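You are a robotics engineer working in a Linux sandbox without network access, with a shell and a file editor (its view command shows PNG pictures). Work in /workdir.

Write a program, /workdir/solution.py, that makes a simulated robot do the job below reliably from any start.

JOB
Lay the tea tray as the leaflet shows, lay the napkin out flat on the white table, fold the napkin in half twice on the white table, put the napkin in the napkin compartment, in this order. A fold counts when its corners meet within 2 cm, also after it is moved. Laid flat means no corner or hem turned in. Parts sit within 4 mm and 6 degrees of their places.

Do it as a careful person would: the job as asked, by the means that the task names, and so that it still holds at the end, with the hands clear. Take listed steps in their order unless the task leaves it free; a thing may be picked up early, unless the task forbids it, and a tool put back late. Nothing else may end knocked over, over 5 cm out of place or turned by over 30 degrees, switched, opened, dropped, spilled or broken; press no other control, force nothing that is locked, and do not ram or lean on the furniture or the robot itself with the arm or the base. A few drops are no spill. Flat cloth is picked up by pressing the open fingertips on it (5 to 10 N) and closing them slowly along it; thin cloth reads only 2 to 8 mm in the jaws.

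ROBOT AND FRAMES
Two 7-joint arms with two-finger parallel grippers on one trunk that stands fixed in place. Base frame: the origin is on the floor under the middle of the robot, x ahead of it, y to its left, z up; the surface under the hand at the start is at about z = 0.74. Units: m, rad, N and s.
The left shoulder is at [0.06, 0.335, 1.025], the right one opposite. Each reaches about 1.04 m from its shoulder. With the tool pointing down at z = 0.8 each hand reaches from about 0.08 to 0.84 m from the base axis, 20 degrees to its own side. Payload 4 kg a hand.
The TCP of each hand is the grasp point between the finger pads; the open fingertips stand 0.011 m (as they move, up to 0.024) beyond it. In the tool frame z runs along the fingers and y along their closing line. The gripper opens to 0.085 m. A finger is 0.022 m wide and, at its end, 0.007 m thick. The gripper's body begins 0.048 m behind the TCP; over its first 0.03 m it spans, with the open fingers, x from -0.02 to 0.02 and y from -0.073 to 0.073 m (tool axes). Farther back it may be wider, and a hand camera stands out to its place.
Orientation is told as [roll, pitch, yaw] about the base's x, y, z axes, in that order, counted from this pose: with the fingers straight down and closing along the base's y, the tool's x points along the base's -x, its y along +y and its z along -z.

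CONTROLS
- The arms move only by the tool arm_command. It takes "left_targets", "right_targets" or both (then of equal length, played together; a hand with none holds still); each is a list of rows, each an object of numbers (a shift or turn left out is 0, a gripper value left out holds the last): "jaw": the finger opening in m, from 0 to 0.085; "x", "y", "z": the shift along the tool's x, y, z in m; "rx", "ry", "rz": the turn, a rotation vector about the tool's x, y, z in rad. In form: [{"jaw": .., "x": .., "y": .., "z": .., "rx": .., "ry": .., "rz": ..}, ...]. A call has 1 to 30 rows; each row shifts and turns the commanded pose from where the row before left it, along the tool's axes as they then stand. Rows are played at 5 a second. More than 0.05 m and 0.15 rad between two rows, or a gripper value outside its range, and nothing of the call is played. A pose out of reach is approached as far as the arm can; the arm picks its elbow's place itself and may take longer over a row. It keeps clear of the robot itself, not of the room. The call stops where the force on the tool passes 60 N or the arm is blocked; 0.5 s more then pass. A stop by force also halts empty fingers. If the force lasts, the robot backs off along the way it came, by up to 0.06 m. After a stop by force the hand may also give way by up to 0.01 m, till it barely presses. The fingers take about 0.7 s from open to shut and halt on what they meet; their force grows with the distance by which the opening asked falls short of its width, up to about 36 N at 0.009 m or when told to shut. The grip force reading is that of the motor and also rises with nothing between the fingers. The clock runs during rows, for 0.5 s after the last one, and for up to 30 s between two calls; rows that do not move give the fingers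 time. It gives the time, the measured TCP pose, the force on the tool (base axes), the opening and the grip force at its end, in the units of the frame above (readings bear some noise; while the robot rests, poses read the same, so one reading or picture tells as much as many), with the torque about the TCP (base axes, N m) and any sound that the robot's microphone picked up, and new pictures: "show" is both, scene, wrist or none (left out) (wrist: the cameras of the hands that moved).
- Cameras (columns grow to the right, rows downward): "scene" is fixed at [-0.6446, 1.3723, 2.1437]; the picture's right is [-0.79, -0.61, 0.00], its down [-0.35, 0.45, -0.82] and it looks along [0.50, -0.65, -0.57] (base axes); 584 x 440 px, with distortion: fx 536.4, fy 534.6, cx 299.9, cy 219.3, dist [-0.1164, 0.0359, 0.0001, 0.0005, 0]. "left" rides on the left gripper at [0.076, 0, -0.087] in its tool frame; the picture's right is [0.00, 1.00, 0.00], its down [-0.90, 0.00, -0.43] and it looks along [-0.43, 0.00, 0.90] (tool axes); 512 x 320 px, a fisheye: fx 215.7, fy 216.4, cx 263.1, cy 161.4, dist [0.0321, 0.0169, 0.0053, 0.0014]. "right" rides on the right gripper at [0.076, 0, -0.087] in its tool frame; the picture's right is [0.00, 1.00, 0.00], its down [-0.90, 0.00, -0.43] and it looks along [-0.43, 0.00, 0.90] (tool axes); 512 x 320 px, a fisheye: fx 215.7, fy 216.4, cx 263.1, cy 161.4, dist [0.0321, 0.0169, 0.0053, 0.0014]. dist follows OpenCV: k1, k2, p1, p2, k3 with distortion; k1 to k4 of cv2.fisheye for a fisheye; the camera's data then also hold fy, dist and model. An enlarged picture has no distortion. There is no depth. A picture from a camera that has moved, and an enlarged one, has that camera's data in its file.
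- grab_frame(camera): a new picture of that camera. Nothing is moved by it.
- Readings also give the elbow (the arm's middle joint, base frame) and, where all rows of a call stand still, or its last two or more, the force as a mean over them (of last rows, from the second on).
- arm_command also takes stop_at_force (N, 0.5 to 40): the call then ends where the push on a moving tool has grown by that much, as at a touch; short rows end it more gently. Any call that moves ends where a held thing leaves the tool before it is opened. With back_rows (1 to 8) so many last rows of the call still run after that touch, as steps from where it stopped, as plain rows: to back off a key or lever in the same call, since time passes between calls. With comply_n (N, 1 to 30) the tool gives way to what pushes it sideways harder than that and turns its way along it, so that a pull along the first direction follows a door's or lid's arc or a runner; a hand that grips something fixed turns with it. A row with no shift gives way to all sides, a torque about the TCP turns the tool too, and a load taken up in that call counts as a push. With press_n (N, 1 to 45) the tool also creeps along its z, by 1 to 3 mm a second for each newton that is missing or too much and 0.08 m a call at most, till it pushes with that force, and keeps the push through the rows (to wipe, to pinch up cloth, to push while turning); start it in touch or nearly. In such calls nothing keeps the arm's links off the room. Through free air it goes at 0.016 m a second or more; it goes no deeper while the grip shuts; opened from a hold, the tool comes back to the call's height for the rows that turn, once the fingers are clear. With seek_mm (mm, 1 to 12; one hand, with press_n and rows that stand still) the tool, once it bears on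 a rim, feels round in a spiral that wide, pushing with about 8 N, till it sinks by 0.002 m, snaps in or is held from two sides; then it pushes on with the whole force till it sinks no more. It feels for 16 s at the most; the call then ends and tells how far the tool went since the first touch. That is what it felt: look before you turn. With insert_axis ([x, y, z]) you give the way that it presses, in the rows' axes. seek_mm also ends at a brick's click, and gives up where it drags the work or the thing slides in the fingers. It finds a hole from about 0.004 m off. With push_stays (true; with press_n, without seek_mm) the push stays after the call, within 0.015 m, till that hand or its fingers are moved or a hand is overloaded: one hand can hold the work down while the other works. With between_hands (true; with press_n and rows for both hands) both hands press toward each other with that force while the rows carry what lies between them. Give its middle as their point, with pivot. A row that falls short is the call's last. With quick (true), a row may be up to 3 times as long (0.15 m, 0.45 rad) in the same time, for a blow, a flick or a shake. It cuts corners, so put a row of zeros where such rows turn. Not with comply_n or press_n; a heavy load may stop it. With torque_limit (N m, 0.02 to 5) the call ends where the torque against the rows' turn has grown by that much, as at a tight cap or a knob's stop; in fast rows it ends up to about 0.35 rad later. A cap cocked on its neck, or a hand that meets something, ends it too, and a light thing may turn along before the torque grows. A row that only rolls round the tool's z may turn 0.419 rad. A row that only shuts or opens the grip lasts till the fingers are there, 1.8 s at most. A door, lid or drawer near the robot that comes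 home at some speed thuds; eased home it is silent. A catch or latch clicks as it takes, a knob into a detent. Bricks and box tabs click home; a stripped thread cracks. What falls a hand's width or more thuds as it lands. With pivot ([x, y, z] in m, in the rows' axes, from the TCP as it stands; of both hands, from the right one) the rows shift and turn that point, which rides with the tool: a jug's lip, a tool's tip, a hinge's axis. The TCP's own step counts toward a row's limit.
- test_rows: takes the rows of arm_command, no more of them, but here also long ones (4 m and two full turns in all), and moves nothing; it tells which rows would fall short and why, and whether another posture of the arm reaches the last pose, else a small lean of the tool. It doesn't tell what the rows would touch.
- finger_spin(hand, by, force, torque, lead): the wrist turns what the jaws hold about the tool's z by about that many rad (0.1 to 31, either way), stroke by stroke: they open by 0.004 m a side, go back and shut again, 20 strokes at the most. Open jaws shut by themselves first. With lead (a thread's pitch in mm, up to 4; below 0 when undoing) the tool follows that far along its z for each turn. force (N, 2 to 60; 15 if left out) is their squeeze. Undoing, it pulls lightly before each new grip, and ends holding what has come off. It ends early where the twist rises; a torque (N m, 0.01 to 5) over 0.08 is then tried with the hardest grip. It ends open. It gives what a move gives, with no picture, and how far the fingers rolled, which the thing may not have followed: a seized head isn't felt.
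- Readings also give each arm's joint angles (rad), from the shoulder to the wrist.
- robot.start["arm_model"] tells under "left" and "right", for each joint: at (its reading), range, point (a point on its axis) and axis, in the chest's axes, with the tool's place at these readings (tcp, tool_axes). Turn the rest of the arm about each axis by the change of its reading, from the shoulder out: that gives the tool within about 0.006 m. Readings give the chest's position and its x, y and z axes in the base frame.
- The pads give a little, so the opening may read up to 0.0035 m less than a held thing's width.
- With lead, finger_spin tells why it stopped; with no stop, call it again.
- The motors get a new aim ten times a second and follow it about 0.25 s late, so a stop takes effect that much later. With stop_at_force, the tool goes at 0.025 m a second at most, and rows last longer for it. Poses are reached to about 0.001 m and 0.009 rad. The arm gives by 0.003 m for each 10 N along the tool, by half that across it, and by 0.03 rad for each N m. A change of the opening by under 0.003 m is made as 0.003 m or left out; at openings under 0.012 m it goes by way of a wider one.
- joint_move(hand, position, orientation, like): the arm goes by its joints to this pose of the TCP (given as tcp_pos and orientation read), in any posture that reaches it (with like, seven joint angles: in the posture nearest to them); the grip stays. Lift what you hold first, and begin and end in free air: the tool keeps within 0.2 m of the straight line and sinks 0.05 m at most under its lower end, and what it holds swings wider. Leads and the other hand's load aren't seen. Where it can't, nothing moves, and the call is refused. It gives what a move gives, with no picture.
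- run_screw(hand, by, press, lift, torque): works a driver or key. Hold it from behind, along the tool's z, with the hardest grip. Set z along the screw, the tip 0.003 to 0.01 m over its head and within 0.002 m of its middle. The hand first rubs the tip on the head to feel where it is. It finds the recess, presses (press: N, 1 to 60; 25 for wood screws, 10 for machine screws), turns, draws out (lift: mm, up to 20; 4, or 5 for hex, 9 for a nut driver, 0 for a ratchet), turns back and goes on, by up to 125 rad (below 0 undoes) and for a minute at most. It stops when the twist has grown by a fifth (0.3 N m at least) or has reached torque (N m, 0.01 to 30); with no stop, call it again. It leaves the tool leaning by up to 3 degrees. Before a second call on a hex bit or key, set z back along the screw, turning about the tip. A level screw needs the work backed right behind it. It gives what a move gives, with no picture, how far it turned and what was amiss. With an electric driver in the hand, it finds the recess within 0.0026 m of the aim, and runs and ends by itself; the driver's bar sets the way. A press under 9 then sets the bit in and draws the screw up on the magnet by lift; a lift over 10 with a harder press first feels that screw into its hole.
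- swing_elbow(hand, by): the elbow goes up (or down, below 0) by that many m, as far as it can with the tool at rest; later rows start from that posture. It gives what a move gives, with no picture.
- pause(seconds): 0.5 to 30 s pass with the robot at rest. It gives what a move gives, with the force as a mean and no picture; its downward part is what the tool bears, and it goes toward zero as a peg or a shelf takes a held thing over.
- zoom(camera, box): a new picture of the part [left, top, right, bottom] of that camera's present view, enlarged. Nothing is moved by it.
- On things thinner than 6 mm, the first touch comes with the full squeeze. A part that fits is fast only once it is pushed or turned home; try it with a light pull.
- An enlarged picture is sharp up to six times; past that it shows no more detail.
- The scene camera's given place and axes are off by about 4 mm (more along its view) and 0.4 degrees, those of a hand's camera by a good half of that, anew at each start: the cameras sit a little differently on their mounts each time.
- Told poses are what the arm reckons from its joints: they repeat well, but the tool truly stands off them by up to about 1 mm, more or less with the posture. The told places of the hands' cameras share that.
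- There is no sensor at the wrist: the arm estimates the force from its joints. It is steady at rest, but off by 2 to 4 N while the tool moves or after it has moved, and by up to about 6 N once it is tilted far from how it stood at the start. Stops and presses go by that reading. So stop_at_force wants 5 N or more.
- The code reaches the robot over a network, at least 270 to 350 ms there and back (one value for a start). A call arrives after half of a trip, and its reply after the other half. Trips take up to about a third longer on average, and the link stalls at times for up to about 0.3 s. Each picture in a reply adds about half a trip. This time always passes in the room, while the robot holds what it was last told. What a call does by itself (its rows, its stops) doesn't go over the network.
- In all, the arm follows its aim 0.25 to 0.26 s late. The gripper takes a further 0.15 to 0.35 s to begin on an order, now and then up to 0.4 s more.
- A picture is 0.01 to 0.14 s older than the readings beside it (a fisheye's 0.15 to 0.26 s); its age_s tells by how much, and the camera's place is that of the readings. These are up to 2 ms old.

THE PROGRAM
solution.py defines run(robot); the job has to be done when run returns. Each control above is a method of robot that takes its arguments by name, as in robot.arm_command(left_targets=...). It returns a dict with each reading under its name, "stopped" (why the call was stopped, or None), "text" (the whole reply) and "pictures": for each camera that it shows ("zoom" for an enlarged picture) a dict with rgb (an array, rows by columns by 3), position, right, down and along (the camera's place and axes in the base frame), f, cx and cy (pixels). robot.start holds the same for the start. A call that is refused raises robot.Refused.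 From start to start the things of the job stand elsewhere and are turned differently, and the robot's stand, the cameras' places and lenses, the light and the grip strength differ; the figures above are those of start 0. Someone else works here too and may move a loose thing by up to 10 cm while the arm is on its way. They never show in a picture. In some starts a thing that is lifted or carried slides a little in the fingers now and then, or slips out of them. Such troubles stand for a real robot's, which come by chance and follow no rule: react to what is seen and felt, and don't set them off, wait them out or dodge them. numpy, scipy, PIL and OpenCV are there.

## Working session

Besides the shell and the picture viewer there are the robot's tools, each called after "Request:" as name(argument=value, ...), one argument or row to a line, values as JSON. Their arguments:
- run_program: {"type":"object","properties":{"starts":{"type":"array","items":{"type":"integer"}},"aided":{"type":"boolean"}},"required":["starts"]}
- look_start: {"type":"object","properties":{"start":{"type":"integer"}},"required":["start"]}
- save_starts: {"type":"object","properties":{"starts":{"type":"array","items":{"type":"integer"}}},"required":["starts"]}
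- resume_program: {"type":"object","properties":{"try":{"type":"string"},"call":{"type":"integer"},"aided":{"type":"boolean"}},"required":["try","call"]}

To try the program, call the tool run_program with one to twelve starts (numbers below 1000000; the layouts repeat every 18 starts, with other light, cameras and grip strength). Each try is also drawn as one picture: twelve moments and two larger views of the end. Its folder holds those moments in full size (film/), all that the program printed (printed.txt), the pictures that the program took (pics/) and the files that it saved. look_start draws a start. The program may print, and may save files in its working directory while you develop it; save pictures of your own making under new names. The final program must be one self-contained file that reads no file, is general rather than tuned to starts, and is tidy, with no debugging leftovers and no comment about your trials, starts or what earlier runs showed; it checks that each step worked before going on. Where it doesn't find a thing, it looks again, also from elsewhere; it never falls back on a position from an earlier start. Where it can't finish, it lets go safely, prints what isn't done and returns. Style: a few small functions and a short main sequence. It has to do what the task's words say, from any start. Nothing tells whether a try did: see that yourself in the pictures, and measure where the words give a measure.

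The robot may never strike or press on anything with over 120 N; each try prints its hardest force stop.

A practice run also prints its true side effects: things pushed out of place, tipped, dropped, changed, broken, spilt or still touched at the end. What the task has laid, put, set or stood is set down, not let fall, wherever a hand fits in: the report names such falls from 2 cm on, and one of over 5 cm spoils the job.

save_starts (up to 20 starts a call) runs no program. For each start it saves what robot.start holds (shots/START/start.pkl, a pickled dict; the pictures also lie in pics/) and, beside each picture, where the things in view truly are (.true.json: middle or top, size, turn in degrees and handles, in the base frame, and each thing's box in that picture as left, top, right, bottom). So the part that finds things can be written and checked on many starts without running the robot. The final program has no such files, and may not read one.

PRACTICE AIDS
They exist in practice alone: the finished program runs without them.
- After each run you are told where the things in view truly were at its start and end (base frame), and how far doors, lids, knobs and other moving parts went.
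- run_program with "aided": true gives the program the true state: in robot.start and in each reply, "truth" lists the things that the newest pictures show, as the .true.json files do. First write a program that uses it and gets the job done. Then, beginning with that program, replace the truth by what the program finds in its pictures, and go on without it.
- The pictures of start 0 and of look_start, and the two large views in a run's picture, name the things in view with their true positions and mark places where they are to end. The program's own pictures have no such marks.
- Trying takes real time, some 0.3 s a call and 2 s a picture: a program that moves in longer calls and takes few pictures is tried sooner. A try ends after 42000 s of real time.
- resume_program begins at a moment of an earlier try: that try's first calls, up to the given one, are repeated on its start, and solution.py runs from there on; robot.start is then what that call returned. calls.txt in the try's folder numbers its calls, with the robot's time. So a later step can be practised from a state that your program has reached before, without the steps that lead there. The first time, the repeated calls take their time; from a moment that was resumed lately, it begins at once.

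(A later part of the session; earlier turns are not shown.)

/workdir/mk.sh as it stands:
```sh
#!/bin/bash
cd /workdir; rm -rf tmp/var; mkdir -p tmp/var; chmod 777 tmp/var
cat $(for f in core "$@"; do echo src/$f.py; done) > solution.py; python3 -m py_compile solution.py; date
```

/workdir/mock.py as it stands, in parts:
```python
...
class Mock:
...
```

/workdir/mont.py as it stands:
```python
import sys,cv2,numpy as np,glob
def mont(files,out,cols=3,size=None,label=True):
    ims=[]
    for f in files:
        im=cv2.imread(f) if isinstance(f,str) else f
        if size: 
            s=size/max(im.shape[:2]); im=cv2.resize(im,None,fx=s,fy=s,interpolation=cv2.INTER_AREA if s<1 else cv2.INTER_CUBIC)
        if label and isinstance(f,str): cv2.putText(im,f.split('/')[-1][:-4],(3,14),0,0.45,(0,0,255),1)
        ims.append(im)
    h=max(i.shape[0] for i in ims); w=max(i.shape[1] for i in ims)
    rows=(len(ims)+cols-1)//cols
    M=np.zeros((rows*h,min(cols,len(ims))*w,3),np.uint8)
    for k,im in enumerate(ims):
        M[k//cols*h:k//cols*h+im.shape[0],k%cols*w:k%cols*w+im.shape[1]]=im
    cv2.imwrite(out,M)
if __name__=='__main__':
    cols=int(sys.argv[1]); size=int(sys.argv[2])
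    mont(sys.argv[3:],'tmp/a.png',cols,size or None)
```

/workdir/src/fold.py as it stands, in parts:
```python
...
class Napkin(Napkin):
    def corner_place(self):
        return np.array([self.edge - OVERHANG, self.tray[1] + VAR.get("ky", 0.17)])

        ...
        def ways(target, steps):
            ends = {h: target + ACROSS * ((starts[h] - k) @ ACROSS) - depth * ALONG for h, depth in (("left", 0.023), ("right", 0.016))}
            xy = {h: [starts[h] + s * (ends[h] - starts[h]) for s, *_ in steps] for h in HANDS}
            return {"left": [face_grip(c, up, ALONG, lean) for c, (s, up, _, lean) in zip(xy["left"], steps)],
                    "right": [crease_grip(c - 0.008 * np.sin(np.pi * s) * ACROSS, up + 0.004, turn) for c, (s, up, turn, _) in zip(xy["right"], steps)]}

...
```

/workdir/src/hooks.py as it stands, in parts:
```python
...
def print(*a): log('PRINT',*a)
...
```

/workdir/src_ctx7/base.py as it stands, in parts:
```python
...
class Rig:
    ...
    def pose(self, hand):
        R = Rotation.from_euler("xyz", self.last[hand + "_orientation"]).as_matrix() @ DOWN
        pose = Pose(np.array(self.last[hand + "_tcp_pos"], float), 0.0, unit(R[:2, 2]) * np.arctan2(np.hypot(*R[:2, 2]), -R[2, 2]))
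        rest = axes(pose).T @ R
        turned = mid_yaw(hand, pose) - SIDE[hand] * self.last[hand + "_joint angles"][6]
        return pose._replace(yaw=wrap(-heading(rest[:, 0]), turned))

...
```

```bash
cd /workdir && cat src/tray.py; cat src/m4.py; cat mock.py; cat lg2.sh
```

```text
# ---------------------------------------------------------------- seeing the tray and its parts

FLOOR_Z, RIM_Z = TABLE_Z + 0.006, TABLE_Z + 0.016
TRAY = np.array([0.335, 0.24])

# place: from the tray's middle, as the leaflet shows it; on: the part beneath; seat: how high the foot then stands over the tray's floor.
# grip: the width that is gripped, and the fingertips' height over the foot.
# rings: edges (height, radius, how far a spout stands out). bands: looks (colour, height, radii, weight).
Part = namedtuple("Part", "name radius height place on seat grip rings bands")
PARTS = [
    Part("coaster", 0.029, 0.016, (0.1036, -0.072), None, 0.0, (0.058, 0.003), [(0.015, 0.0288, 0)],
         [("wood", 0.016, 0.013, 0.027, 1), ("wood", 0.016, 0.032, 0.036, -1), ("red", 0.016, 0, 0.016, -4)]),
    Part("teacup", 0.0275, 0.066, (0.1036, -0.072), "coaster", 0.009, (0.054, 0.036), [(0.0655, 0.0271, 0), (0.0655, 0.0246, 0)],
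         [("green", 0.066, 0.0245, 0.0272, 1.2), ("green", 0.066, 0, 0.022, -2)]),
    Part("teacup cover", 0.028, 0.027, (0.1036, -0.072), "teacup", 0.068, (0.015, 0.017), [(0.009, 0.0279, 0), (0.0265, 0.0075, 0)],
         [("wood", 0.011, 0.016, 0.026, 0.5), ("wood", 0.011, 0.032, 0.036, -0.5), ("red", 0.027, 0, 0.006, 0.5), ("red", 0.011, 0.016, 0.026, -1)]),
    Part("sugar pot", 0.025, 0.042, (0.1036, 0.004), None, 0.0, (0.05, 0.014), [(0.0415, 0.0249, 0), (0.0415, 0.0223, 0)],
         [("blue", 0.042, 0.022, 0.025, 1.2), ("blue", 0.042, 0, 0.02, -2)]),
    Part("sugar pot lid", 0.025, 0.027, (0.1036, 0.004), "sugar pot", 0.035, (0.015, 0.017), [(0.009, 0.0248, 0), (0.0265, 0.0075, 0)],
         [("blue", 0.011, 0, 0.023, 1), ("blue", 0.011, 0.029, 0.033, -1)]),
    Part("creamer", 0.022, 0.052, (0.1036, 0.074), None, 0.0, (0.04, 0.01), [(0.052, 0.018, 0.0054), (0.052, 0.0163, 0.0054), (0.045, 0.0139, 0.001)],
         [("light", 0.052, 0.0145, 0.0175, 1.3), ("light", 0.04, 0, 0.01, -1.3), ("odd", 0.052, 0, 0.03, -3)]),
]

# Where a part stands: its middle, the height of its foot and the heading of its spout.
Stand = namedtuple("Stand", "xy z spout", defaults=(TABLE_Z, 0.0))


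def tints(plan):
    """How much each spot of a map looks like each of the parts' colours."""
    r, g, b = plan.colours().transpose(2, 0, 1)
    warm, reddish = b < 0.75 * r, g - b < 0.52 * (r - b)
    green, blue = g > 1.05 * np.maximum(r, b) + 0.01, b > 1.12 * r + 0.02
    return dict(wood=warm & ~reddish, red=warm & reddish, green=green, blue=blue & ~green,
                light=np.minimum(np.minimum(r, b), 1.15), odd=green | blue | (warm & ~reddish) | (g < 0.12))


def tray_shape(plan):
    return Shape(plan, tints(plan)["red"], "tea tray")


def spot_part(pic, part, centre, half, z):
    """Where near centre a picture looks most like a part whose foot is at z, and how much (1 at best)."""
    plans = {height: Plan(pic, centre, half + 0.036, z + height) for height in {band[1] for band in part.bands}}
    radii = 0.001 * np.hypot(*np.mgrid[-36:37, -36:37])
    likeness = 0
    for colour, height, inner, outer, weight in part.bands:
        band = (radii >= inner) & (radii <= outer)
        likeness = likeness + weight * cv2.filter2D(tints(plans[height])[colour].astype(np.float32), -1, band / band.sum())[36:-36, 36:-36]
    best = np.unravel_index(np.argmax(likeness), likeness.shape)
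    return float(likeness[best]), plans[height].xy[36:-36, 36:-36][best]


def fit_rings(pic, part, stand):
    """The stand near this one at which the part's edges show the most contrast."""
    image = cv2.GaussianBlur(pic["rgb"].astype(np.float32), (0, 0), 1.0)
    angles = np.arange(-np.pi, np.pi, np.pi / 90)

    def contrast(tries):
        total = 0
        for height, radius, spout in part.rings:
            sides = []
            for off in (-0.0006, 0.0006):
                reach = radius + spout * np.exp(-(angles / 0.335) ** 2) + off
                ring = tries[:, None, :2] + reach[:, None] * np.moveaxis(toward(angles + tries[:, 2:]), 0, -1)
                pixels = project(pic, np.dstack([ring, np.full(ring.shape[:2], stand.z + height)]))
                sides.append(cv2.remap(image, pixels.astype(np.float32), None, cv2.INTER_LINEAR))
            total = total + np.sqrt(norm(sides[0] - sides[1])).mean(1) * np.sqrt(radius)
        return total

    best = np.array([*stand.xy, stand.spout])
    spouted = any(ring[2] for ring in part.rings)
    for shift, turn in ((0.007, 0), (0.0007, np.pi), (0.001, 0.12), (0.0003, 0.03)):
        shifts = np.linspace(-shift, shift, 21 if turn == 0 else 5)
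        turns = np.linspace(-turn, turn, 91 if turn > 1 else 13) if spouted and turn else [0.0]
        tries = best + np.stack(np.meshgrid(shifts, shifts, turns), -1).reshape(-1, 3)
        best = tries[np.argmax(contrast(tries))]
    return Stand(best[:2], stand.z, best[2])


# ---------------------------------------------------------------- laying the tray

PITCHES, YAWS = np.radians(np.arange(-32, 33, 4)), np.radians(np.arange(-400, 41, 10))
SPOUT = np.pi / 2             # the heading of the creamer's spout on the tray, as the leaflet shows it


def grip_on(part, stand, yaw, pitch):
    width, height = part.grip
    return fingertips_on(stand.xy, stand.z + height, yaw, pitch, width)._replace(jaw=width + 0.016)


def gripper_balls(pose):
    """Balls (x, y, z, radius) that stand for the whole hand with its fingers."""
    half, tip = pose.jaw / 2, TIPS - 1.5 * pose.jaw ** 2
    finger = np.array([[x, half + 0.004, tip - 0.004, 0.005] for x in (-0.007, 0.007)] + [[x, half + 0.006, tip - 0.02, 0.007] for x in (-0.006, 0.006)]
                      + [[0, half + 0.012, tip - 0.04, 0.015], [0, half / 2 + 0.032, -0.05, 0.022]])
    balls = np.vstack([finger, finger * [1, -1, 1, 1], HAND_BALLS[4:]])
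    return np.c_[pose.p + balls[:, :3] @ axes(pose).T, balls[:, 3]]


def clearance(balls, blocks):
    """The least gap between balls and blocks (x, y, half length, half width, rounding, top)."""
    aside = norm(np.maximum(abs(balls[:, None, :2] - blocks[:, :2]) - blocks[:, 2:4], 0)) - blocks[:, 4]
    above = balls[:, None, 2] - blocks[:, 5]
    return (np.where(above > 0, np.hypot(np.maximum(aside, 0), above), aside) - balls[:, 3:]).min()


class Tray:
    """Finds the tray and lays it with the right hand."""

    def __init__(self, rig):
        self.rig, self.stands, self.laid = rig, {}, []
        corners = rig.calibrate("right", at(self.search(), RIM_Z), 0.22, tray_shape)
        self.xy, self.yaw = corners.mean(0), heading(corners[1] + corners[2] - corners[0] - corners[3])

    def look(self, xy, height, half, over=None):
        self.rig.go("right", viewpoint("right", xy if over is None else over, height, -np.pi if half > 0.2 else None))
        return self.rig.look("right", at(xy, RIM_Z), half)

    def search(self):
        for xy in np.array([[0.52, -0.16], [0.55, 0.05], [0.5, -0.3]]):
            try:
                shape = tray_shape(Plan(self.look(xy, 0.46, 0.33), xy, 0.33, RIM_Z))
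                if abs(shape.area / TRAY.prod() - 1) < 0.2:
                    return shape.centre
            except Setback as setback:
                print("Looking for the tray:", setback)
        raise Setback("the tea tray was not found")

    def measure(self):
        """Look whether the tray has been shifted."""
        pic = self.look(self.xy, 0.45, 0.26, self.xy + [0.04, -0.02])
        far, near = tray_shape(Plan(pic, self.xy, 0.29, RIM_Z)).middle_line(X)
        if norm((far + near) / 2 - self.xy) > 0.005:
            self.xy, self.yaw = (far + near) / 2, heading(far - near)
        return pic

    def level_at(self, xy):
        return FLOOR_Z if all(abs(xy - self.xy) < TRAY / 2) else TABLE_Z

    def survey(self, wanted):
        """Find the parts that are still to be laid, from more and more places till the wanted one is seen."""
        found = {part.name: (0.6, None) for part in PARTS if part.name not in self.laid}
        for count, offset in enumerate([None, (0.06, -0.24), (0.2, -0.25), (-0.08, -0.28), (0.0, 0.2)]):
            centre = self.xy + (offset or 0)
            pic = self.look(centre, 0.46, 0.33) if offset else self.measure()
            for part in PARTS:
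                if part.name in found:
                    found[part.name] = max(found[part.name], spot_part(pic, part, centre, 0.29, TABLE_Z), key=lambda f: f[0])
            if offset and min(score for score, _ in found.values()) > 0.7:
                break
        self.stands.update({name: Stand(xy, self.level_at(xy)) for name, (_, xy) in found.items() if xy is not None})
        if found[wanted.name][1] is None:
            raise Setback(f"the {wanted.name} was not found")

    def recognise(self, pic, part, stand):
        score, xy = spot_part(pic, part, stand.xy, 0.03, stand.z)
        if score < 0.55:
            raise Setback(f"the {part.name} is not where it was")
        return fit_rings(pic, part, stand._replace(xy=xy))

    def locate(self, part):
        """Measure a part from right above it."""
        stand = self.stands[part.name]
        over = np.maximum(stand.xy, self.xy + [-1, -0.38])
        self.stands[part.name] = self.recognise(self.look(stand.xy, 0.29, 0.08, over), part, stand)
        return self.stands[part.name]

    def goal(self, part):
        c, s = toward(self.yaw)
        xy = self.xy + np.array([[c, -s], [s, c]]) @ part.place
        return Stand((xy + self.stands[part.on].xy) / 2 if part.on else xy, FLOOR_Z + part.seat, self.yaw + SPOUT)

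    def blocks(self, moving):
        """What is in the way of a part: the other parts, the tray's rims, and the wall at the table's end."""
        others = [(*self.stands[p.name].xy, 0, 0, p.radius, self.stands[p.name].z + p.height) for p in PARTS if p is not moving and p.name in self.stands]
        rims = [(*(self.xy + x * X), 0, TRAY[1] / 2, 0.004, RIM_Z + 0.002) for x in (-0.1635, 0.043, 0.1635)]
        rims += [(*(self.xy + y * Y), TRAY[0] / 2, 0, 0.004, RIM_Z + 0.002) for y in (-0.116, 0.116)]
        return np.array(others + rims + [(*(self.xy - 0.99 * Y), 1, 0, 0.5, 3)])

    def choose_grip(self, part, stand, goal):
        """The poses in which to take a part and to set it down: clear of all else, and as upright as reach allows.
        Behind the tray the leaflet may stand close to a part's left."""
        blocks, spouted = self.blocks(part), part.rings[0][2] > 0
        turn = wrap(goal.spout - stand.spout) if spouted else 0.0

        def cost(where, yaw, pitch):
            pose = grip_on(part, where, yaw, pitch)
            if abs(yaw - mid_yaw("right", pose)) > 2.7 or not NEAR < norm(arm_span("right", pose)) < REACH - 0.003:
                return np.inf
            on_spout = spouted and abs(np.sin(yaw - where.spout)) > 0.7
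            balls = gripper_balls(pose)
            leaflet = np.array([[*(where.xy + [0.2, 0.25]), 0.2, 0.2, 0, TABLE_Z + 0.12]])
            by_leaflet = all(where.xy - self.xy > [0.17, -0.3]) * max(0, 0.012 - clearance(balls, leaflet))
            return 2 * on_spout + 100 * max(0, 0.012 - clearance(balls, blocks)) + 10 * by_leaflet + abs(pitch) / 2

        takes = np.array([[cost(stand, yaw, pitch) for yaw in YAWS] for pitch in PITCHES])
        puts = np.array([[cost(goal, yaw + turn, pitch) for yaw in YAWS] for pitch in PITCHES])
        apart = YAWS - YAWS[:, None]
        total = takes[:, :, None] + puts[:, None] + 0.03 * abs(apart + turn) + np.where(spouted & (abs(wrap(apart)) > 0.01), np.inf, 0)
        if not np.isfinite(total.min()):
            raise Setback(f"the {part.name} is out of reach")
        k, i, j = np.unravel_index(np.argmin(total), total.shape)
        return grip_on(part, stand, YAWS[i], PITCHES[k]), grip_on(part, goal, YAWS[j] + turn, PITCHES[k])

    def route(self, part, stand, goal, take, put):
        """Poses that carry a part low over the table and round the tall things, and turn it over the empty compartment."""
        pitch = take.tilt @ toward(take.yaw)
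        lane = at((self.xy[0] - 0.02, goal.xy[1]), put.yaw)
        knots = [at(stand.xy, take.yaw), at(np.minimum(stand.xy, [self.xy[0] + 0.12, 1]), take.yaw), at(lane, take.yaw), lane, at(goal.xy, put.yaw)]
        if norm(goal.xy - stand.xy) < 0.02 and abs(put.yaw - take.yaw) < 0.5:
            knots = [knots[0], knots[-1]]
        stops = np.vstack([np.linspace(a, b, 2 + int(norm((b - a) / [0.022, 0.022, 0.14])))[1:] for a, b in zip(knots[:1] + knots, knots)])
        blocks, feet = self.blocks(part), []
        for *xy, yaw in stops:
            ring = np.array([[*(xy + part.radius * toward(a)), TABLE_Z, 0] for a in np.arange(12) * np.pi / 6])
            balls = np.vstack([ring, gripper_balls(grip_on(part, Stand(xy), yaw, pitch)._replace(jaw=part.grip[0]))])
            feet.append(next((up for up in np.arange(0.028, 0.15, 0.004) if clearance(balls + [0, 0, up, 0], blocks) > 0.008), 0.15))
        feet[-1] = max(feet[-1], goal.z - TABLE_Z + 0.016)
        steps = np.arange(len(feet))
        feet = np.max(feet - 0.025 * np.maximum(abs(steps - steps[:, None]) - 1, 0), axis=1)
        return [grip_on(part, Stand(stop[:2], TABLE_Z + up), stop[2], pitch)._replace(jaw=None) for stop, up in zip(stops, feet)]

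    def holds(self, part):
        return abs(self.rig.width("right") - part.grip[0] + 0.001) < 0.006

    def take(self, part, stand, grip):
        rig = self.rig
        hover = raised(grip, part.height - part.grip[1] + 0.02)._replace(jaw=2 * part.radius + 0.016)
        rig.go("right", raised(hover, max(0, TABLE_Z + 0.15 - hover.p[2])), hover)
        if norm(self.recognise(rig.look("right", at(stand.xy, stand.z + part.height), 0.05), part, stand).xy - stand.xy) > 0.007:
            raise Setback(f"the {part.name} has been moved")
        if rig.attempt({"right": [grip]}, step=0.01, stop_at_force=12):
            raise Setback(f"the fingers met something on the way to the {part.name}")
        rig.play({"right": [{"jaw": part.grip[0] + 0.004}, {"jaw": 0.0}, {"jaw": 0.0}]})
        if not self.holds(part):
            raise Setback(f"the {part.name} is not in the fingers")

    def set_down(self, part, grip):
        """Lower a part till it bears on something, and let it go."""
        rig = self.rig
        rig.go("right", raised(grip, 0.014)._replace(jaw=None), step=0.02)
        rig.attempt({"right": [raised(grip, -0.008)._replace(jaw=None)]}, step=0.0015, stop_at_force=6)
        self.withdraw(grip.jaw)

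    def withdraw(self, jaw):
        rig = self.rig
        rig.play({"right": [{"jaw": jaw}, {"jaw": jaw}]})
        rig.attempt({"right": [raised(rig.pose("right"), max(0.05, TABLE_Z + 0.16 - rig.pose("right").p[2]))]})

    def bring(self, part, stand, goal):
        take, put = self.choose_grip(part, stand, goal)
        route = self.route(part, stand, goal, take, put)
        carrying = False
        try:
            self.take(part, stand, take)
            carrying = True
            self.rig.go("right", *route, step=0.025)
            self.set_down(part, put)
        except Setback:
            if carrying and self.holds(part):
                self.rig.attempt({"right": [raised(self.rig.pose("right"), 0.05), raised(take, 0.12)._replace(jaw=None)]})
                self.set_down(part, take)
            else:
                self.withdraw(take.jaw)
            raise
        self.stands[part.name] = goal

    def misplaced(self, part, leeway):
        stand, goal = self.locate(part), self.goal(part)
        askew = abs(wrap(stand.spout - goal.spout)) if part.rings[0][2] else 0.0
        return max(norm(stand.xy - goal.xy) / 0.004, askew / np.radians(6)) > leeway

    def lay(self, part):
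        """Bring a part to its place, and again till it is seen to sit there."""
        lost, brought = True, 0
        for _ in range(9):
            try:
                if lost:
                    self.survey(part)
                if not self.misplaced(part, 0.4 + 0.1 * brought):
                    self.laid.append(part.name)
                    return
                self.bring(part, self.stands[part.name], self.goal(part))
                lost, brought = False, brought + 1
            except Setback as setback:
                print(f"Laying the {part.name}:", setback)
                lost = True
        raise Setback(f"the {part.name} could not be laid")
def run(robot):
    rig = Rig(robot)
    tray=np.array(tr(rig,'white table')['top'][:2])-[0.14,0.2]
    v=variant(4); VAR.update(press=(12,16)[v%2],pin=v//2); log(VAR)
    rig.settle()
    nap=Napkin(rig,tray)
    try:
        cloth=nap.spread()
        log('FLAT')
        rig.calibrate('left',at(cloth.centre,TABLE_Z+0.002),0.2,Cloth)
        cloth=nap.find()
        strip=nap.fold_once(cloth)
        nap.stow(nap.fold_twice(strip))
        log('DONE')
    except Setback as e:
        log('SETBACK',e)
    rep(rig,'end')
"""Kinematic stand-in: checks row limits, reach and joint ranges; replays one picture."""
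import pickle,json,numpy as np,sys,glob,cv2
from scipy.spatial.transform import Rotation as Ro
DOWN=np.diag([-1.,1,-1])
class Mock:
    class Refused(Exception): pass
    def __init__(s,start):
        d=pickle.load(open(f'/workdir/shots/{start}/start.pkl','rb')); s.start=d; s.m=d['arm_model']
        T={}
        for c in ('scene','left','right'):
            for t in json.load(open(f'/workdir/shots/{start}/pics/000_{c}.true.json'))['things']: T[t['name']]=t
        d['truth']=list(T.values()); s.q={h:np.array(s.m[h]['at']) for h in ('left','right')}; s.jaw={'left':.085,'right':.085}; s.t=0
    def fk(s,h,q):
        m=s.m[h]; R=np.eye(3); p=np.zeros(3); P=[];A=[]
        for i in range(7):
            a=np.array(m['axis'][i]); a=a/np.linalg.norm(a); o=np.array(m['point'][i])
            P.append(R@o+p); A.append(R@a)
            Q=Ro.from_rotvec(a*(q[i]-m['at'][i])).as_matrix(); p=p+R@(o-Q@o); R=R@Q
        z=np.array([0,0,1.025])
        return R@m['tcp']+p+z, Ro.from_matrix(R@np.array(m['tool_axes']).T).as_matrix(), np.array(P)+z, np.array(A)
    def ik(s,h,p,R,q):
        lo,hi=np.array(s.m[h]['range']).T
        for _ in range(40):
            c,S,P,A=s.fk(h,q); e=np.r_[p-c,0.3*Ro.from_matrix(R@S.T).as_rotvec()]
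            if np.linalg.norm(e)<2e-4: break
            J=np.vstack([np.cross(A,c-P).T,0.3*A.T]); dq=J.T@np.linalg.solve(J@J.T+1e-4*np.eye(6),e)
            free=~(((q+dq)>hi)|((q+dq)<lo))
            if not free.all(): J=J*free; dq=J.T@np.linalg.solve(J@J.T+1e-4*np.eye(6),e)
            q=np.clip(q+dq*min(1,0.3/abs(dq).max()),lo,hi)
        return q,np.linalg.norm(e)
    def reply(s,text=''):
        r={'stopped':None,'text':text,'time':round(s.t,1),'truth':s.start['truth'],'pictures':{}}
        for h in s.q:
            p,R,P,A=s.fk(h,s.q[h]); r[h+'_tcp_pos']=p.round(4).tolist(); r[h+'_orientation']=Ro.from_matrix(R@DOWN).as_euler('xyz').round(4).tolist()
            r[h+'_gripper_width']=max(s.jaw[h],0.003); r[h+'_joint angles']=s.q[h].round(2).tolist(); r[h+'_contact_force']=[0,0,0]; r[h+'_elbow']=P[3].round(3).tolist()
        return r
    def arm_command(s,left_targets=None,right_targets=None,**k):
        for h,rows in (('left',left_targets),('right',right_targets)):
            if not rows: continue
            assert len(rows)<=30; p,R=s.fk(h,s.q[h])[:2]
            for i,r in enumerate(rows):
                d=np.array([r.get(a,0) for a in 'xyz']); w=np.array([r.get('r'+a,0) for a in 'xyz']); f=3 if k.get('quick') else 1
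                assert np.linalg.norm(d)<=.05*f and np.linalg.norm(w)<=.15*f,(d,w)
                p=p+R@d; R=R@Ro.from_rotvec(w).as_matrix(); s.jaw[h]=r.get('jaw',s.jaw[h])
                s.q[h],e=s.ik(h,p,R,s.q[h])
                lo,hi=np.array(s.m[h]['range']).T
                if e>2e-3 or ((s.q[h]>hi-.01)|(s.q[h]<lo+.01)).any(): print('MOCK limit t=%.0f'%s.t,h,'row',i,p.round(3),round(e,3),s.q[h].round(2))
        if k.get('press_n'): pass
        s.t+=len(left_targets or right_targets)*.2+.9
        return s.reply()
    def joint_move(s,hand,position,orientation,like=None):
        s.q[hand],e=s.ik(hand,np.array(position),Ro.from_euler('xyz',orientation).as_matrix()@DOWN,np.array(like)); s.t+=3
        return s.reply()
    def swing_elbow(s,hand,by): return s.reply()
    def pause(s,seconds): return s.reply()
    def grab_frame(s,camera): return s.reply()
    def zoom(s,camera,box):
        r=s.reply(); p,R=s.fk(camera,s.q[camera])[:2]; o=p+R@[0.076,0,-0.087]
        im=np.full((512,512,3),170,np.uint8); k=int(0.07/(o[2]-0.74)*300)
        cv2.fillPoly(im,[np.array([[256-k,256],[256,256-k],[256+k,256],[256,256+k]])],(150,110,30))
        r['pictures']={'zoom':dict(rgb=im,position=o,right=np.array([0,-1.,0]),down=np.array([-1.,0,0]),along=np.array([0,0,-1.]),f=300,cx=256,cy=256)}; return r
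if __name__=='__main__':
    import os,runpy
    os.makedirs('/workdir/tmp/mock',exist_ok=True); os.chdir('/workdir/tmp/mock')
    for st in sys.argv[1:]:
        if os.path.exists('log.txt'): os.remove('log.txt')
        print('== start',st); runpy.run_path('/workdir/solution.py')['run'](Mock(int(st)))
        if os.path.exists('log.txt'): print(open('log.txt').read())
#!/bin/bash
# lg2.sh NNN starts... : compact log
n=$1; shift
for s in "$@"; do d=/workdir/runs/${n}_start$s; echo "== $s"; sed -E -e 's/, /,/g; s/ F \[[-0-9,]*\]//g; s/ t [0-9.]+//; s/ real [0-9]+//; s/ p \[([0-9.]+),([-0-9.]+),[0-9.]+\]/ (\1,\2)/g; s/ tilt 0//g; s/ sides \[[0-9,]*\]//; s/ over [-0-9]+ [-0-9]+ open [0-9.]+//; s/  open [0-9.]+//; s/^VIEW /V/; s/; the commanded.*//' $d/log.txt | grep -v 'settle\|stretch\|changed by as much\|PRINT.*stopped in' | awk '{k=$0; sub(/^V[0-9]+ /,"",k); sub(/misfit.*hems/,"",k); if(k!=p) print; p=k}' | cut -c1-${W:-150}; grep -A8 Traceback $d/printed.txt 2>/dev/null; done
```

```bash
cd /workdir && cat > mk1.py <<'EOF'
import sys,os,numpy as np,mock
os.makedirs('tmp/mock',exist_ok=True)
src=''.join(open(f'src/{f}.py').read() for f in ('core','tray','cloth','fold','hooks','k1'))
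os.chdir('tmp/mock')
for st in map(int,sys.argv[1:]):
    g={}; exec(src,g); g['log']=lambda *a: print('  ',*a) if isinstance(a[0],str) and a[0] in ('KY','OK','SETBACK') else None
    m=mock.Mock(st); gaps=[]
    old=g['Rig'].rows
    def rows(s,ways,step,old=old,g=g):
        if len(ways)==2:
            now={h:s.pose(h) for h in ways}
            for goals in zip(*ways.values()):
                for t in (0.5,1):
                    p={h:g['blend'](now[h],q,t) for h,q in zip(ways,goals)}; gaps.append(round(1000*g['hand_gap'](p['left'],p['right'])))
                now=dict(zip(ways,goals))
        else:
            h=list(ways)[0]; o=[k for k in ('left','right') if k!=h][0]
            gaps.append(min(round(1000*g['hand_gap'](q,s.pose(o))) for q in ways[h]))
        return old(s,ways,step)
    g['Rig'].rows=rows
    print('== start',st); g['run'](m); print('   min gap',sorted(gaps)[:6])
EOF
python3 mk1.py 0 1 2 3 6 7 8 10 11 14 2>&1 | awk '!/MOCK/ || c[$4]++<60' | cut -c1-150 | head -120
```

```text
== start 0
   KY 0.17
   OK
   KY 0.23
   OK
   min gap [-3, -3, -3, 3, 6, 7]
== start 1
   KY 0.17
   OK
   KY 0.23
   OK
   min gap [4, 4, 4, 7, 8, 10]
== start 2
   KY 0.17
   OK
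   KY 0.23
   OK
   min gap [4, 4, 4, 4, 9, 11]
== start 3
   KY 0.17
   OK
   KY 0.23
   OK
   min gap [-5, -2, 3, 4, 4, 6]
== start 6
   KY 0.17
   OK
   KY 0.23
   OK
   min gap [4, 6, 6, 7, 9, 11]
== start 7
   KY 0.17
   OK
   KY 0.23
   OK
   min gap [5, 6, 6, 9, 10, 13]
== start 8
   KY 0.17
   OK
   KY 0.23
   OK
   min gap [-8, -8, -8, -1, 1, 6]
== start 10
   KY 0.17
   OK
   KY 0.23
   OK
   min gap [1, 4, 4, 4, 8, 11]
== start 11
   KY 0.17
   OK
   KY 0.23
   OK
   min gap [-3, -3, -3, -3, -3, -3]
== start 14
   KY 0.17
   OK
   KY 0.23
   OK
   min gap [-3, -3, -3, -1, -1, -1]
```

```bash
cd /workdir && ./mk.sh tray cloth fold hooks k1
```

```text
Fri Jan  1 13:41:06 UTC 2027
```

Request:
run_program(
  starts=[0,3,7,8,11],
  aided=true,
)

```text
start 0: the program ran to its end; ended at 104 s after 31 calls; force stops 0; side effects: none; picture: runs/058_start0/film.png
truly, at the start (base frame, m): coaster middle [0.31, -0.322, 0.748], turned 69.0 degrees; teacup middle [0.455, -0.35, 0.773], turned 64.0 degrees; teacup cover middle [0.455, -0.486, 0.753], turned 114.0 degrees; sugar pot middle [0.655, -0.3, 0.761], turned -74.0 degrees; sugar pot lid middle [0.302, -0.48, 0.753], turned 175.0 degrees; creamer middle [0.635, -0.384, 0.766], turned 82.0 degrees; napkin middle [0.447, 0.116, 0.761], its own corners [[0.492, 0.134, 0.741], [0.442, 0.212, 0.745], [0.367, 0.141, 0.741], [0.504, 0.073, 0.741]], 21% lying open; white table top [0.595, 0.07, 0.74], turned 90.0 degrees; napkin compartment top [0.395, -0.13, 0.746], turned -90.0 degrees; leaflet middle [0.773, 0.061, 0.873], turned -95.0 degrees; tea tray middle [0.455, -0.13, 0.749], turned -90.0 degrees
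truly, at the end (base frame, m): coaster middle [0.31, -0.322, 0.748], turned 69.0 degrees; teacup middle [0.455, -0.35, 0.773], turned 64.0 degrees; teacup cover middle [0.455, -0.486, 0.753], turned 114.0 degrees; sugar pot middle [0.655, -0.3, 0.761], turned -74.0 degrees; sugar pot lid middle [0.302, -0.48, 0.753], turned 175.0 degrees; creamer middle [0.635, -0.384, 0.766], turned 82.0 degrees; napkin middle [0.447, 0.116, 0.761], its own corners [[0.492, 0.134, 0.741], [0.442, 0.212, 0.745], [0.367, 0.141, 0.741], [0.504, 0.073, 0.741]], 21% lying open; white table top [0.595, 0.07, 0.74], turned 90.0 degrees; napkin compartment top [0.395, -0.13, 0.746], turned -90.0 degrees; tea tray middle [0.455, -0.13, 0.749], turned -90.0 degrees

start 3: the program ran to its end; ended at 101 s after 30 calls; force stops 0; side effects: none; picture: runs/058_start3/film.png
truly, at the start (base frame, m): coaster middle [0.467, -0.528, 0.748], turned -74.0 degrees; teacup middle [0.689, -0.342, 0.773], turned -92.0 degrees; teacup cover middle [0.527, -0.423, 0.753], turned 123.0 degrees; sugar pot middle [0.817, -0.382, 0.761], turned -69.0 degrees; sugar pot lid middle [0.581, -0.314, 0.753], turned 122.0 degrees; creamer middle [0.686, -0.474, 0.766], turned -137.0 degrees; napkin middle [0.533, 0.193, 0.757], its own corners [[0.596, 0.203, 0.741], [0.561, 0.266, 0.755], [0.448, 0.284, 0.744], [0.58, 0.165, 0.741]], 22% lying open; white table top [0.745, 0.07, 0.74], turned 90.0 degrees; napkin compartment top [0.545, -0.13, 0.746], turned -90.0 degrees; tea tray middle [0.605, -0.13, 0.749], turned -90.0 degrees
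truly, at the end (base frame, m): coaster middle [0.467, -0.528, 0.748], turned -74.0 degrees; teacup middle [0.689, -0.342, 0.773], turned -92.0 degrees; teacup cover middle [0.527, -0.423, 0.753], turned 123.0 degrees; sugar pot middle [0.817, -0.382, 0.761], turned -69.0 degrees; sugar pot lid middle [0.581, -0.314, 0.753], turned 122.0 degrees; creamer middle [0.686, -0.474, 0.766], turned -137.0 degrees; napkin middle [0.533, 0.193, 0.757], its own corners [[0.596, 0.203, 0.741], [0.561, 0.266, 0.755], [0.448, 0.284, 0.744], [0.58, 0.165, 0.741]], 22% lying open; white table top [0.745, 0.07, 0.74], turned 90.0 degrees; napkin compartment top [0.545, -0.13, 0.746], turned -90.0 degrees; tea tray middle [0.605, -0.13, 0.749], turned -90.0 degrees

start 7: the program ran to its end; ended at 97 s after 30 calls; force stops 0; side effects: none; picture: runs/058_start7/film.png
truly, at the start (base frame, m): coaster middle [0.618, -0.35, 0.748], turned -149.0 degrees; teacup middle [0.797, -0.225, 0.773], turned -95.0 degrees; teacup cover middle [0.496, -0.379, 0.753], turned 51.0 degrees; sugar pot middle [0.604, -0.241, 0.761], turned 2.0 degrees; sugar pot lid middle [0.63, -0.475, 0.753], turned 136.0 degrees; creamer middle [0.423, -0.244, 0.766], turned 80.0 degrees; napkin middle [0.423, 0.24, 0.76], its own corners [[0.477, 0.258, 0.741], [0.423, 0.329, 0.744], [0.374, 0.301, 0.741], [0.437, 0.124, 0.778]], 24% lying open; white table top [0.645, 0.12, 0.74], turned 90.0 degrees; napkin compartment top [0.445, -0.08, 0.746], turned -90.0 degrees; tea tray middle [0.505, -0.08, 0.749], turned -90.0 degrees; leaflet middle [0.862, 0.088, 0.873], turned -90.0 degrees
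truly, at the end (base frame, m): coaster middle [0.618, -0.35, 0.748], turned -149.0 degrees; teacup middle [0.797, -0.225, 0.773], turned -95.0 degrees; teacup cover middle [0.496, -0.379, 0.753], turned 51.0 degrees; sugar pot middle [0.604, -0.241, 0.761], turned 2.0 degrees; sugar pot lid middle [0.63, -0.475, 0.753], turned 136.0 degrees; creamer middle [0.423, -0.244, 0.766], turned 80.0 degrees; napkin middle [0.423, 0.24, 0.76], its own corners [[0.477, 0.258, 0.741], [0.423, 0.329, 0.744], [0.374, 0.301, 0.741], [0.437, 0.124, 0.778]], 24% lying open; white table top [0.645, 0.12, 0.74], turned 90.0 degrees; napkin compartment top [0.445, -0.08, 0.746], turned -90.0 degrees; tea tray middle [0.505, -0.08, 0.749], turned -90.0 degrees

start 8: the program ran to its end; ended at 82 s after 24 calls; force stops 0; side effects: none; picture: runs/058_start8/film.png
truly, at the start (base frame, m): coaster middle [0.485, -0.452, 0.748], turned 29.0 degrees; teacup middle [0.852, -0.365, 0.773], turned 41.0 degrees; teacup cover middle [0.387, -0.534, 0.753], turned 77.0 degrees; sugar pot middle [0.731, -0.432, 0.761], turned -66.0 degrees; sugar pot lid middle [0.604, -0.47, 0.753], turned -89.0 degrees; creamer middle [0.636, -0.566, 0.766], turned -174.0 degrees; napkin middle [0.542, 0.113, 0.763], its own corners [[0.588, 0.136, 0.741], [0.51, 0.189, 0.741], [0.485, 0.142, 0.748], [0.609, 0.034, 0.741]], 19% lying open; white table top [0.695, -0.03, 0.74], turned 90.0 degrees; napkin compartment top [0.495, -0.23, 0.746], turned -90.0 degrees; leaflet middle [0.857, -0.049, 0.873], turned -93.0 degrees; tea tray middle [0.555, -0.23, 0.749], turned -90.0 degrees
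truly, at the end (base frame, m): coaster middle [0.485, -0.452, 0.748], turned 29.0 degrees; teacup middle [0.852, -0.365, 0.773], turned 41.0 degrees; teacup cover middle [0.387, -0.534, 0.753], turned 77.0 degrees; sugar pot middle [0.731, -0.432, 0.761], turned -66.0 degrees; sugar pot lid middle [0.604, -0.47, 0.753], turned -89.0 degrees; creamer middle [0.636, -0.566, 0.766], turned -174.0 degrees; napkin middle [0.542, 0.113, 0.763], its own corners [[0.588, 0.136, 0.741], [0.51, 0.189, 0.741], [0.485, 0.142, 0.748], [0.609, 0.034, 0.741]], 19% lying open; white table top [0.695, -0.03, 0.74], turned 90.0 degrees; napkin compartment top [0.495, -0.23, 0.746], turned -90.0 degrees; tea tray middle [0.555, -0.23, 0.749], turned -90.0 degrees

start 11: the program ran to its end; ended at 87 s after 24 calls; force stops 0; side effects: none; picture: runs/058_start11/film.png
truly, at the start (base frame, m): coaster middle [0.495, -0.422, 0.748], turned -164.0 degrees; teacup middle [0.682, -0.505, 0.773], turned -80.0 degrees; teacup cover middle [0.427, -0.532, 0.753], turned 66.0 degrees; sugar pot middle [0.569, -0.51, 0.761], turned -166.0 degrees; sugar pot lid middle [0.647, -0.429, 0.753], turned -12.0 degrees; creamer middle [0.535, -0.599, 0.766], turned -174.0 degrees; napkin middle [0.521, 0.013, 0.762], its own corners [[0.576, 0.033, 0.741], [0.522, 0.092, 0.743], [0.476, 0.076, 0.744], [0.513, -0.061, 0.769]], 23% lying open; white table top [0.645, -0.03, 0.74], turned 90.0 degrees; napkin compartment top [0.445, -0.23, 0.746], turned -90.0 degrees; tea tray middle [0.505, -0.23, 0.749], turned -90.0 degrees
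truly, at the end (base frame, m): coaster middle [0.495, -0.422, 0.748], turned -164.0 degrees; teacup middle [0.682, -0.505, 0.773], turned -80.0 degrees; teacup cover middle [0.427, -0.532, 0.753], turned 66.0 degrees; sugar pot middle [0.569, -0.51, 0.761], turned -166.0 degrees; sugar pot lid middle [0.647, -0.429, 0.753], turned -12.0 degrees; creamer middle [0.535, -0.599, 0.766], turned -174.0 degrees; napkin middle [0.521, 0.013, 0.762], its own corners [[0.576, 0.033, 0.741], [0.522, 0.092, 0.743], [0.476, 0.076, 0.744], [0.513, -0.061, 0.769]], 23% lying open; white table top [0.645, -0.03, 0.74], turned 90.0 degrees; napkin compartment top [0.445, -0.23, 0.746], turned -90.0 degrees; tea tray middle [0.505, -0.23, 0.749], turned -90.0 degrees
```

```bash
cd /workdir && W=260 ./lg2.sh 058 0 3 7 8 11
```

```text
== 0
[ 0.455 -0.13 ]
KY 0.17
DO fold_once
DO fold_twice
OK
KY 0.23
DO fold_once
DO fold_twice
OK
== 3
[ 0.605 -0.13 ]
KY 0.17
DO fold_once
DO fold_twice
OK
KY 0.23
DO fold_once
DO fold_twice
OK
== 7
[ 0.505 -0.08 ]
KY 0.17
DO fold_once
DO fold_twice
OK
KY 0.23
DO fold_once
DO fold_twice
OK
== 8
[ 0.555 -0.23 ]
KY 0.17
DO fold_once
DO fold_twice
  REACH left  row 7 (row 7: the arm would meet the other arm; short by 0.025 m and 0.122 rad) [1.344,0.812,0.302,1.285,0.131,1.531,-0.922]
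SETBACK the left hand did not get to its place
KY 0.23
DO fold_once
DO fold_twice
OK
== 11
[ 0.505 -0.23 ]
KY 0.17
DO fold_once
DO fold_twice
  REACH left  row 7 (row 7: the arm would meet the other arm; short by 0.02 m and 0.105 rad) [1.405,0.799,0.23,1.333,0.147,1.545,-1.038]
SETBACK the left hand did not get to its place
KY 0.23
DO fold_once
DO fold_twice
OK
```

```bash
cd /workdir && sed -i 's/self.tray\[1\] + VAR.get("ky", 0.17)/max(0.02, self.tray[1] + VAR.get("ky", 0.17))/' src/fold.py && ./mk.sh tray cloth fold hooks g5
```

```text
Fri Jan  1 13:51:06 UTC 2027
```

Request:
resume_program(
  try="039_start3",
  call=74,
  aided=true,
)

```text
start 3: the program ran to its end; ended at 272 s after 26 calls; force stops 0; side effects: none; picture: runs/059_start3/film.png
truly, at the start (base frame, m): coaster middle [0.467, -0.528, 0.748], turned -74.0 degrees; teacup middle [0.689, -0.342, 0.773], turned -92.0 degrees; teacup cover middle [0.527, -0.423, 0.753], turned 123.0 degrees; sugar pot middle [0.817, -0.382, 0.761], turned -69.0 degrees; sugar pot lid middle [0.581, -0.314, 0.753], turned 122.0 degrees; creamer middle [0.686, -0.474, 0.766], turned -137.0 degrees; napkin middle [0.533, 0.193, 0.757], its own corners [[0.596, 0.203, 0.741], [0.561, 0.266, 0.755], [0.448, 0.284, 0.744], [0.58, 0.165, 0.741]], 22% lying open; white table top [0.745, 0.07, 0.74], turned 90.0 degrees; napkin compartment top [0.545, -0.13, 0.746], turned -90.0 degrees; tea tray middle [0.605, -0.13, 0.749], turned -90.0 degrees
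truly, at the end (base frame, m): coaster middle [0.467, -0.528, 0.748], turned -74.0 degrees; teacup middle [0.689, -0.342, 0.773], turned -92.0 degrees; teacup cover middle [0.527, -0.423, 0.753], turned 123.0 degrees; sugar pot middle [0.817, -0.382, 0.761], turned -69.0 degrees; sugar pot lid middle [0.581, -0.314, 0.753], turned 122.0 degrees; creamer middle [0.686, -0.474, 0.766], turned -137.0 degrees; napkin middle [0.47, 0.228, 0.744], its own corners [[0.407, 0.295, 0.745], [0.416, 0.298, 0.741], [0.419, 0.304, 0.742], [0.408, 0.295, 0.743]], 27% lying open; white table top [0.745, 0.07, 0.74], turned 90.0 degrees; napkin compartment top [0.545, -0.13, 0.746], turned -90.0 degrees; tea tray middle [0.605, -0.13, 0.749], turned -90.0 degrees
```

```bash
cd /workdir && d=runs/059_start3; cat $d/log.txt | cut -c1-260; python3 mont.py 4 480 $d/v01.png $d/s*.png $(ls $d/v*.png | tail -1)
```

```text
VIEW 0 t 217.8 area 0.98 sides [277, 271, 269, 266] misfit [5, 4]  open 0.97 hems [275, 268, 263, 274] z [4, 10, 1, 1] top 11
DO fold_once real 22
  pinched t 230.2 real 97 | l jaw 2.0 p [0.576, 0.302, 0.791] yaw 90 tilt 0 F [-1, -1, 0] | r jaw 2.0 p [0.577, 0.062, 0.792] yaw -90 tilt 0 F [1, -1, 0]
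  laid t 236.6 real 149 | l jaw 2.0 p [0.558, 0.261, 0.768] yaw 79 tilt 37 F [-2, 2, 1] | r jaw 2.0 p [0.51, 0.028, 0.766] yaw -102 tilt 37 F [1, 0, 2]
   snap laid1 [[371, 35, -7], [425, 301, 1], [431, 309, 2], [372, 39, -3]] tip [496, 31, 7] F [1, 0, 2]
VIEW 1 t 242.7 area 0.50 sides [281, 136, 273, 137] misfit [6, 15] over 2 143 PAIRS [[-6, -7, 0], [1, 4, 4]] top 17
DO fold_twice real 216
VIEW 2 t 245.8 area 0.05 sides [73, 60, 61, 54] misfit [8, 5] over -78 -68 PAIRS [[-6, -7, 0], [1, 4, 4]] top 18
  corner left [0.378 0.032] [0.3708 0.0335]
  faces t 252.0 real 312 | l jaw 2.0 p [0.377, 0.036, 0.762] yaw 169 tilt 40 F [-1, 2, 3] | r jaw 2.0 p [0.51, 0.028, 0.766] yaw -102 tilt 38 F [0, -1, 1]
   snap shut [[373, 38, 20], [419, 296, 1], [423, 302, 1], [374, 40, 19]] tip [380, 51, 3] F [-1, 2, 3]
   snap half [[403, 182, 100], [416, 292, 1], [418, 298, 1], [404, 181, 96]] tip [405, 173, 79] F [-1, 2, -2]
VIEW 3 t 256.9 area 0.05 sides [55, 78, 47, 79] misfit [8, 5] over -59 -84 open 0.31 hems [4, 149, 6, 151] z [100, 1, 1, 96] top 102
  corner left [0.4176 0.2976] [0.418  0.3054]
  placed t 261.2 real 404 | l jaw 2.0 p [0.417, 0.291, 0.772] yaw 169 tilt 31 F [-1, 0, -1] | r jaw 2.0 p [0.535, 0.254, 0.777] yaw -282 tilt 24 F [-2, -4, -1]
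   snap placed [[413, 290, 31], [416, 298, 1], [419, 304, 2], [414, 288, 27]] tip [415, 279, 11] F [-1, 0, -1]
VIEW 4 t 271.3 area 0.27 sides [143, 140, 137, 147] misfit [13, 8] over 9 5 SPREAD 15 x [-6, -5, 7, 4] y [-3, -3, 6, 0] z [5, 3, 2, 1] top 18
DONE
```

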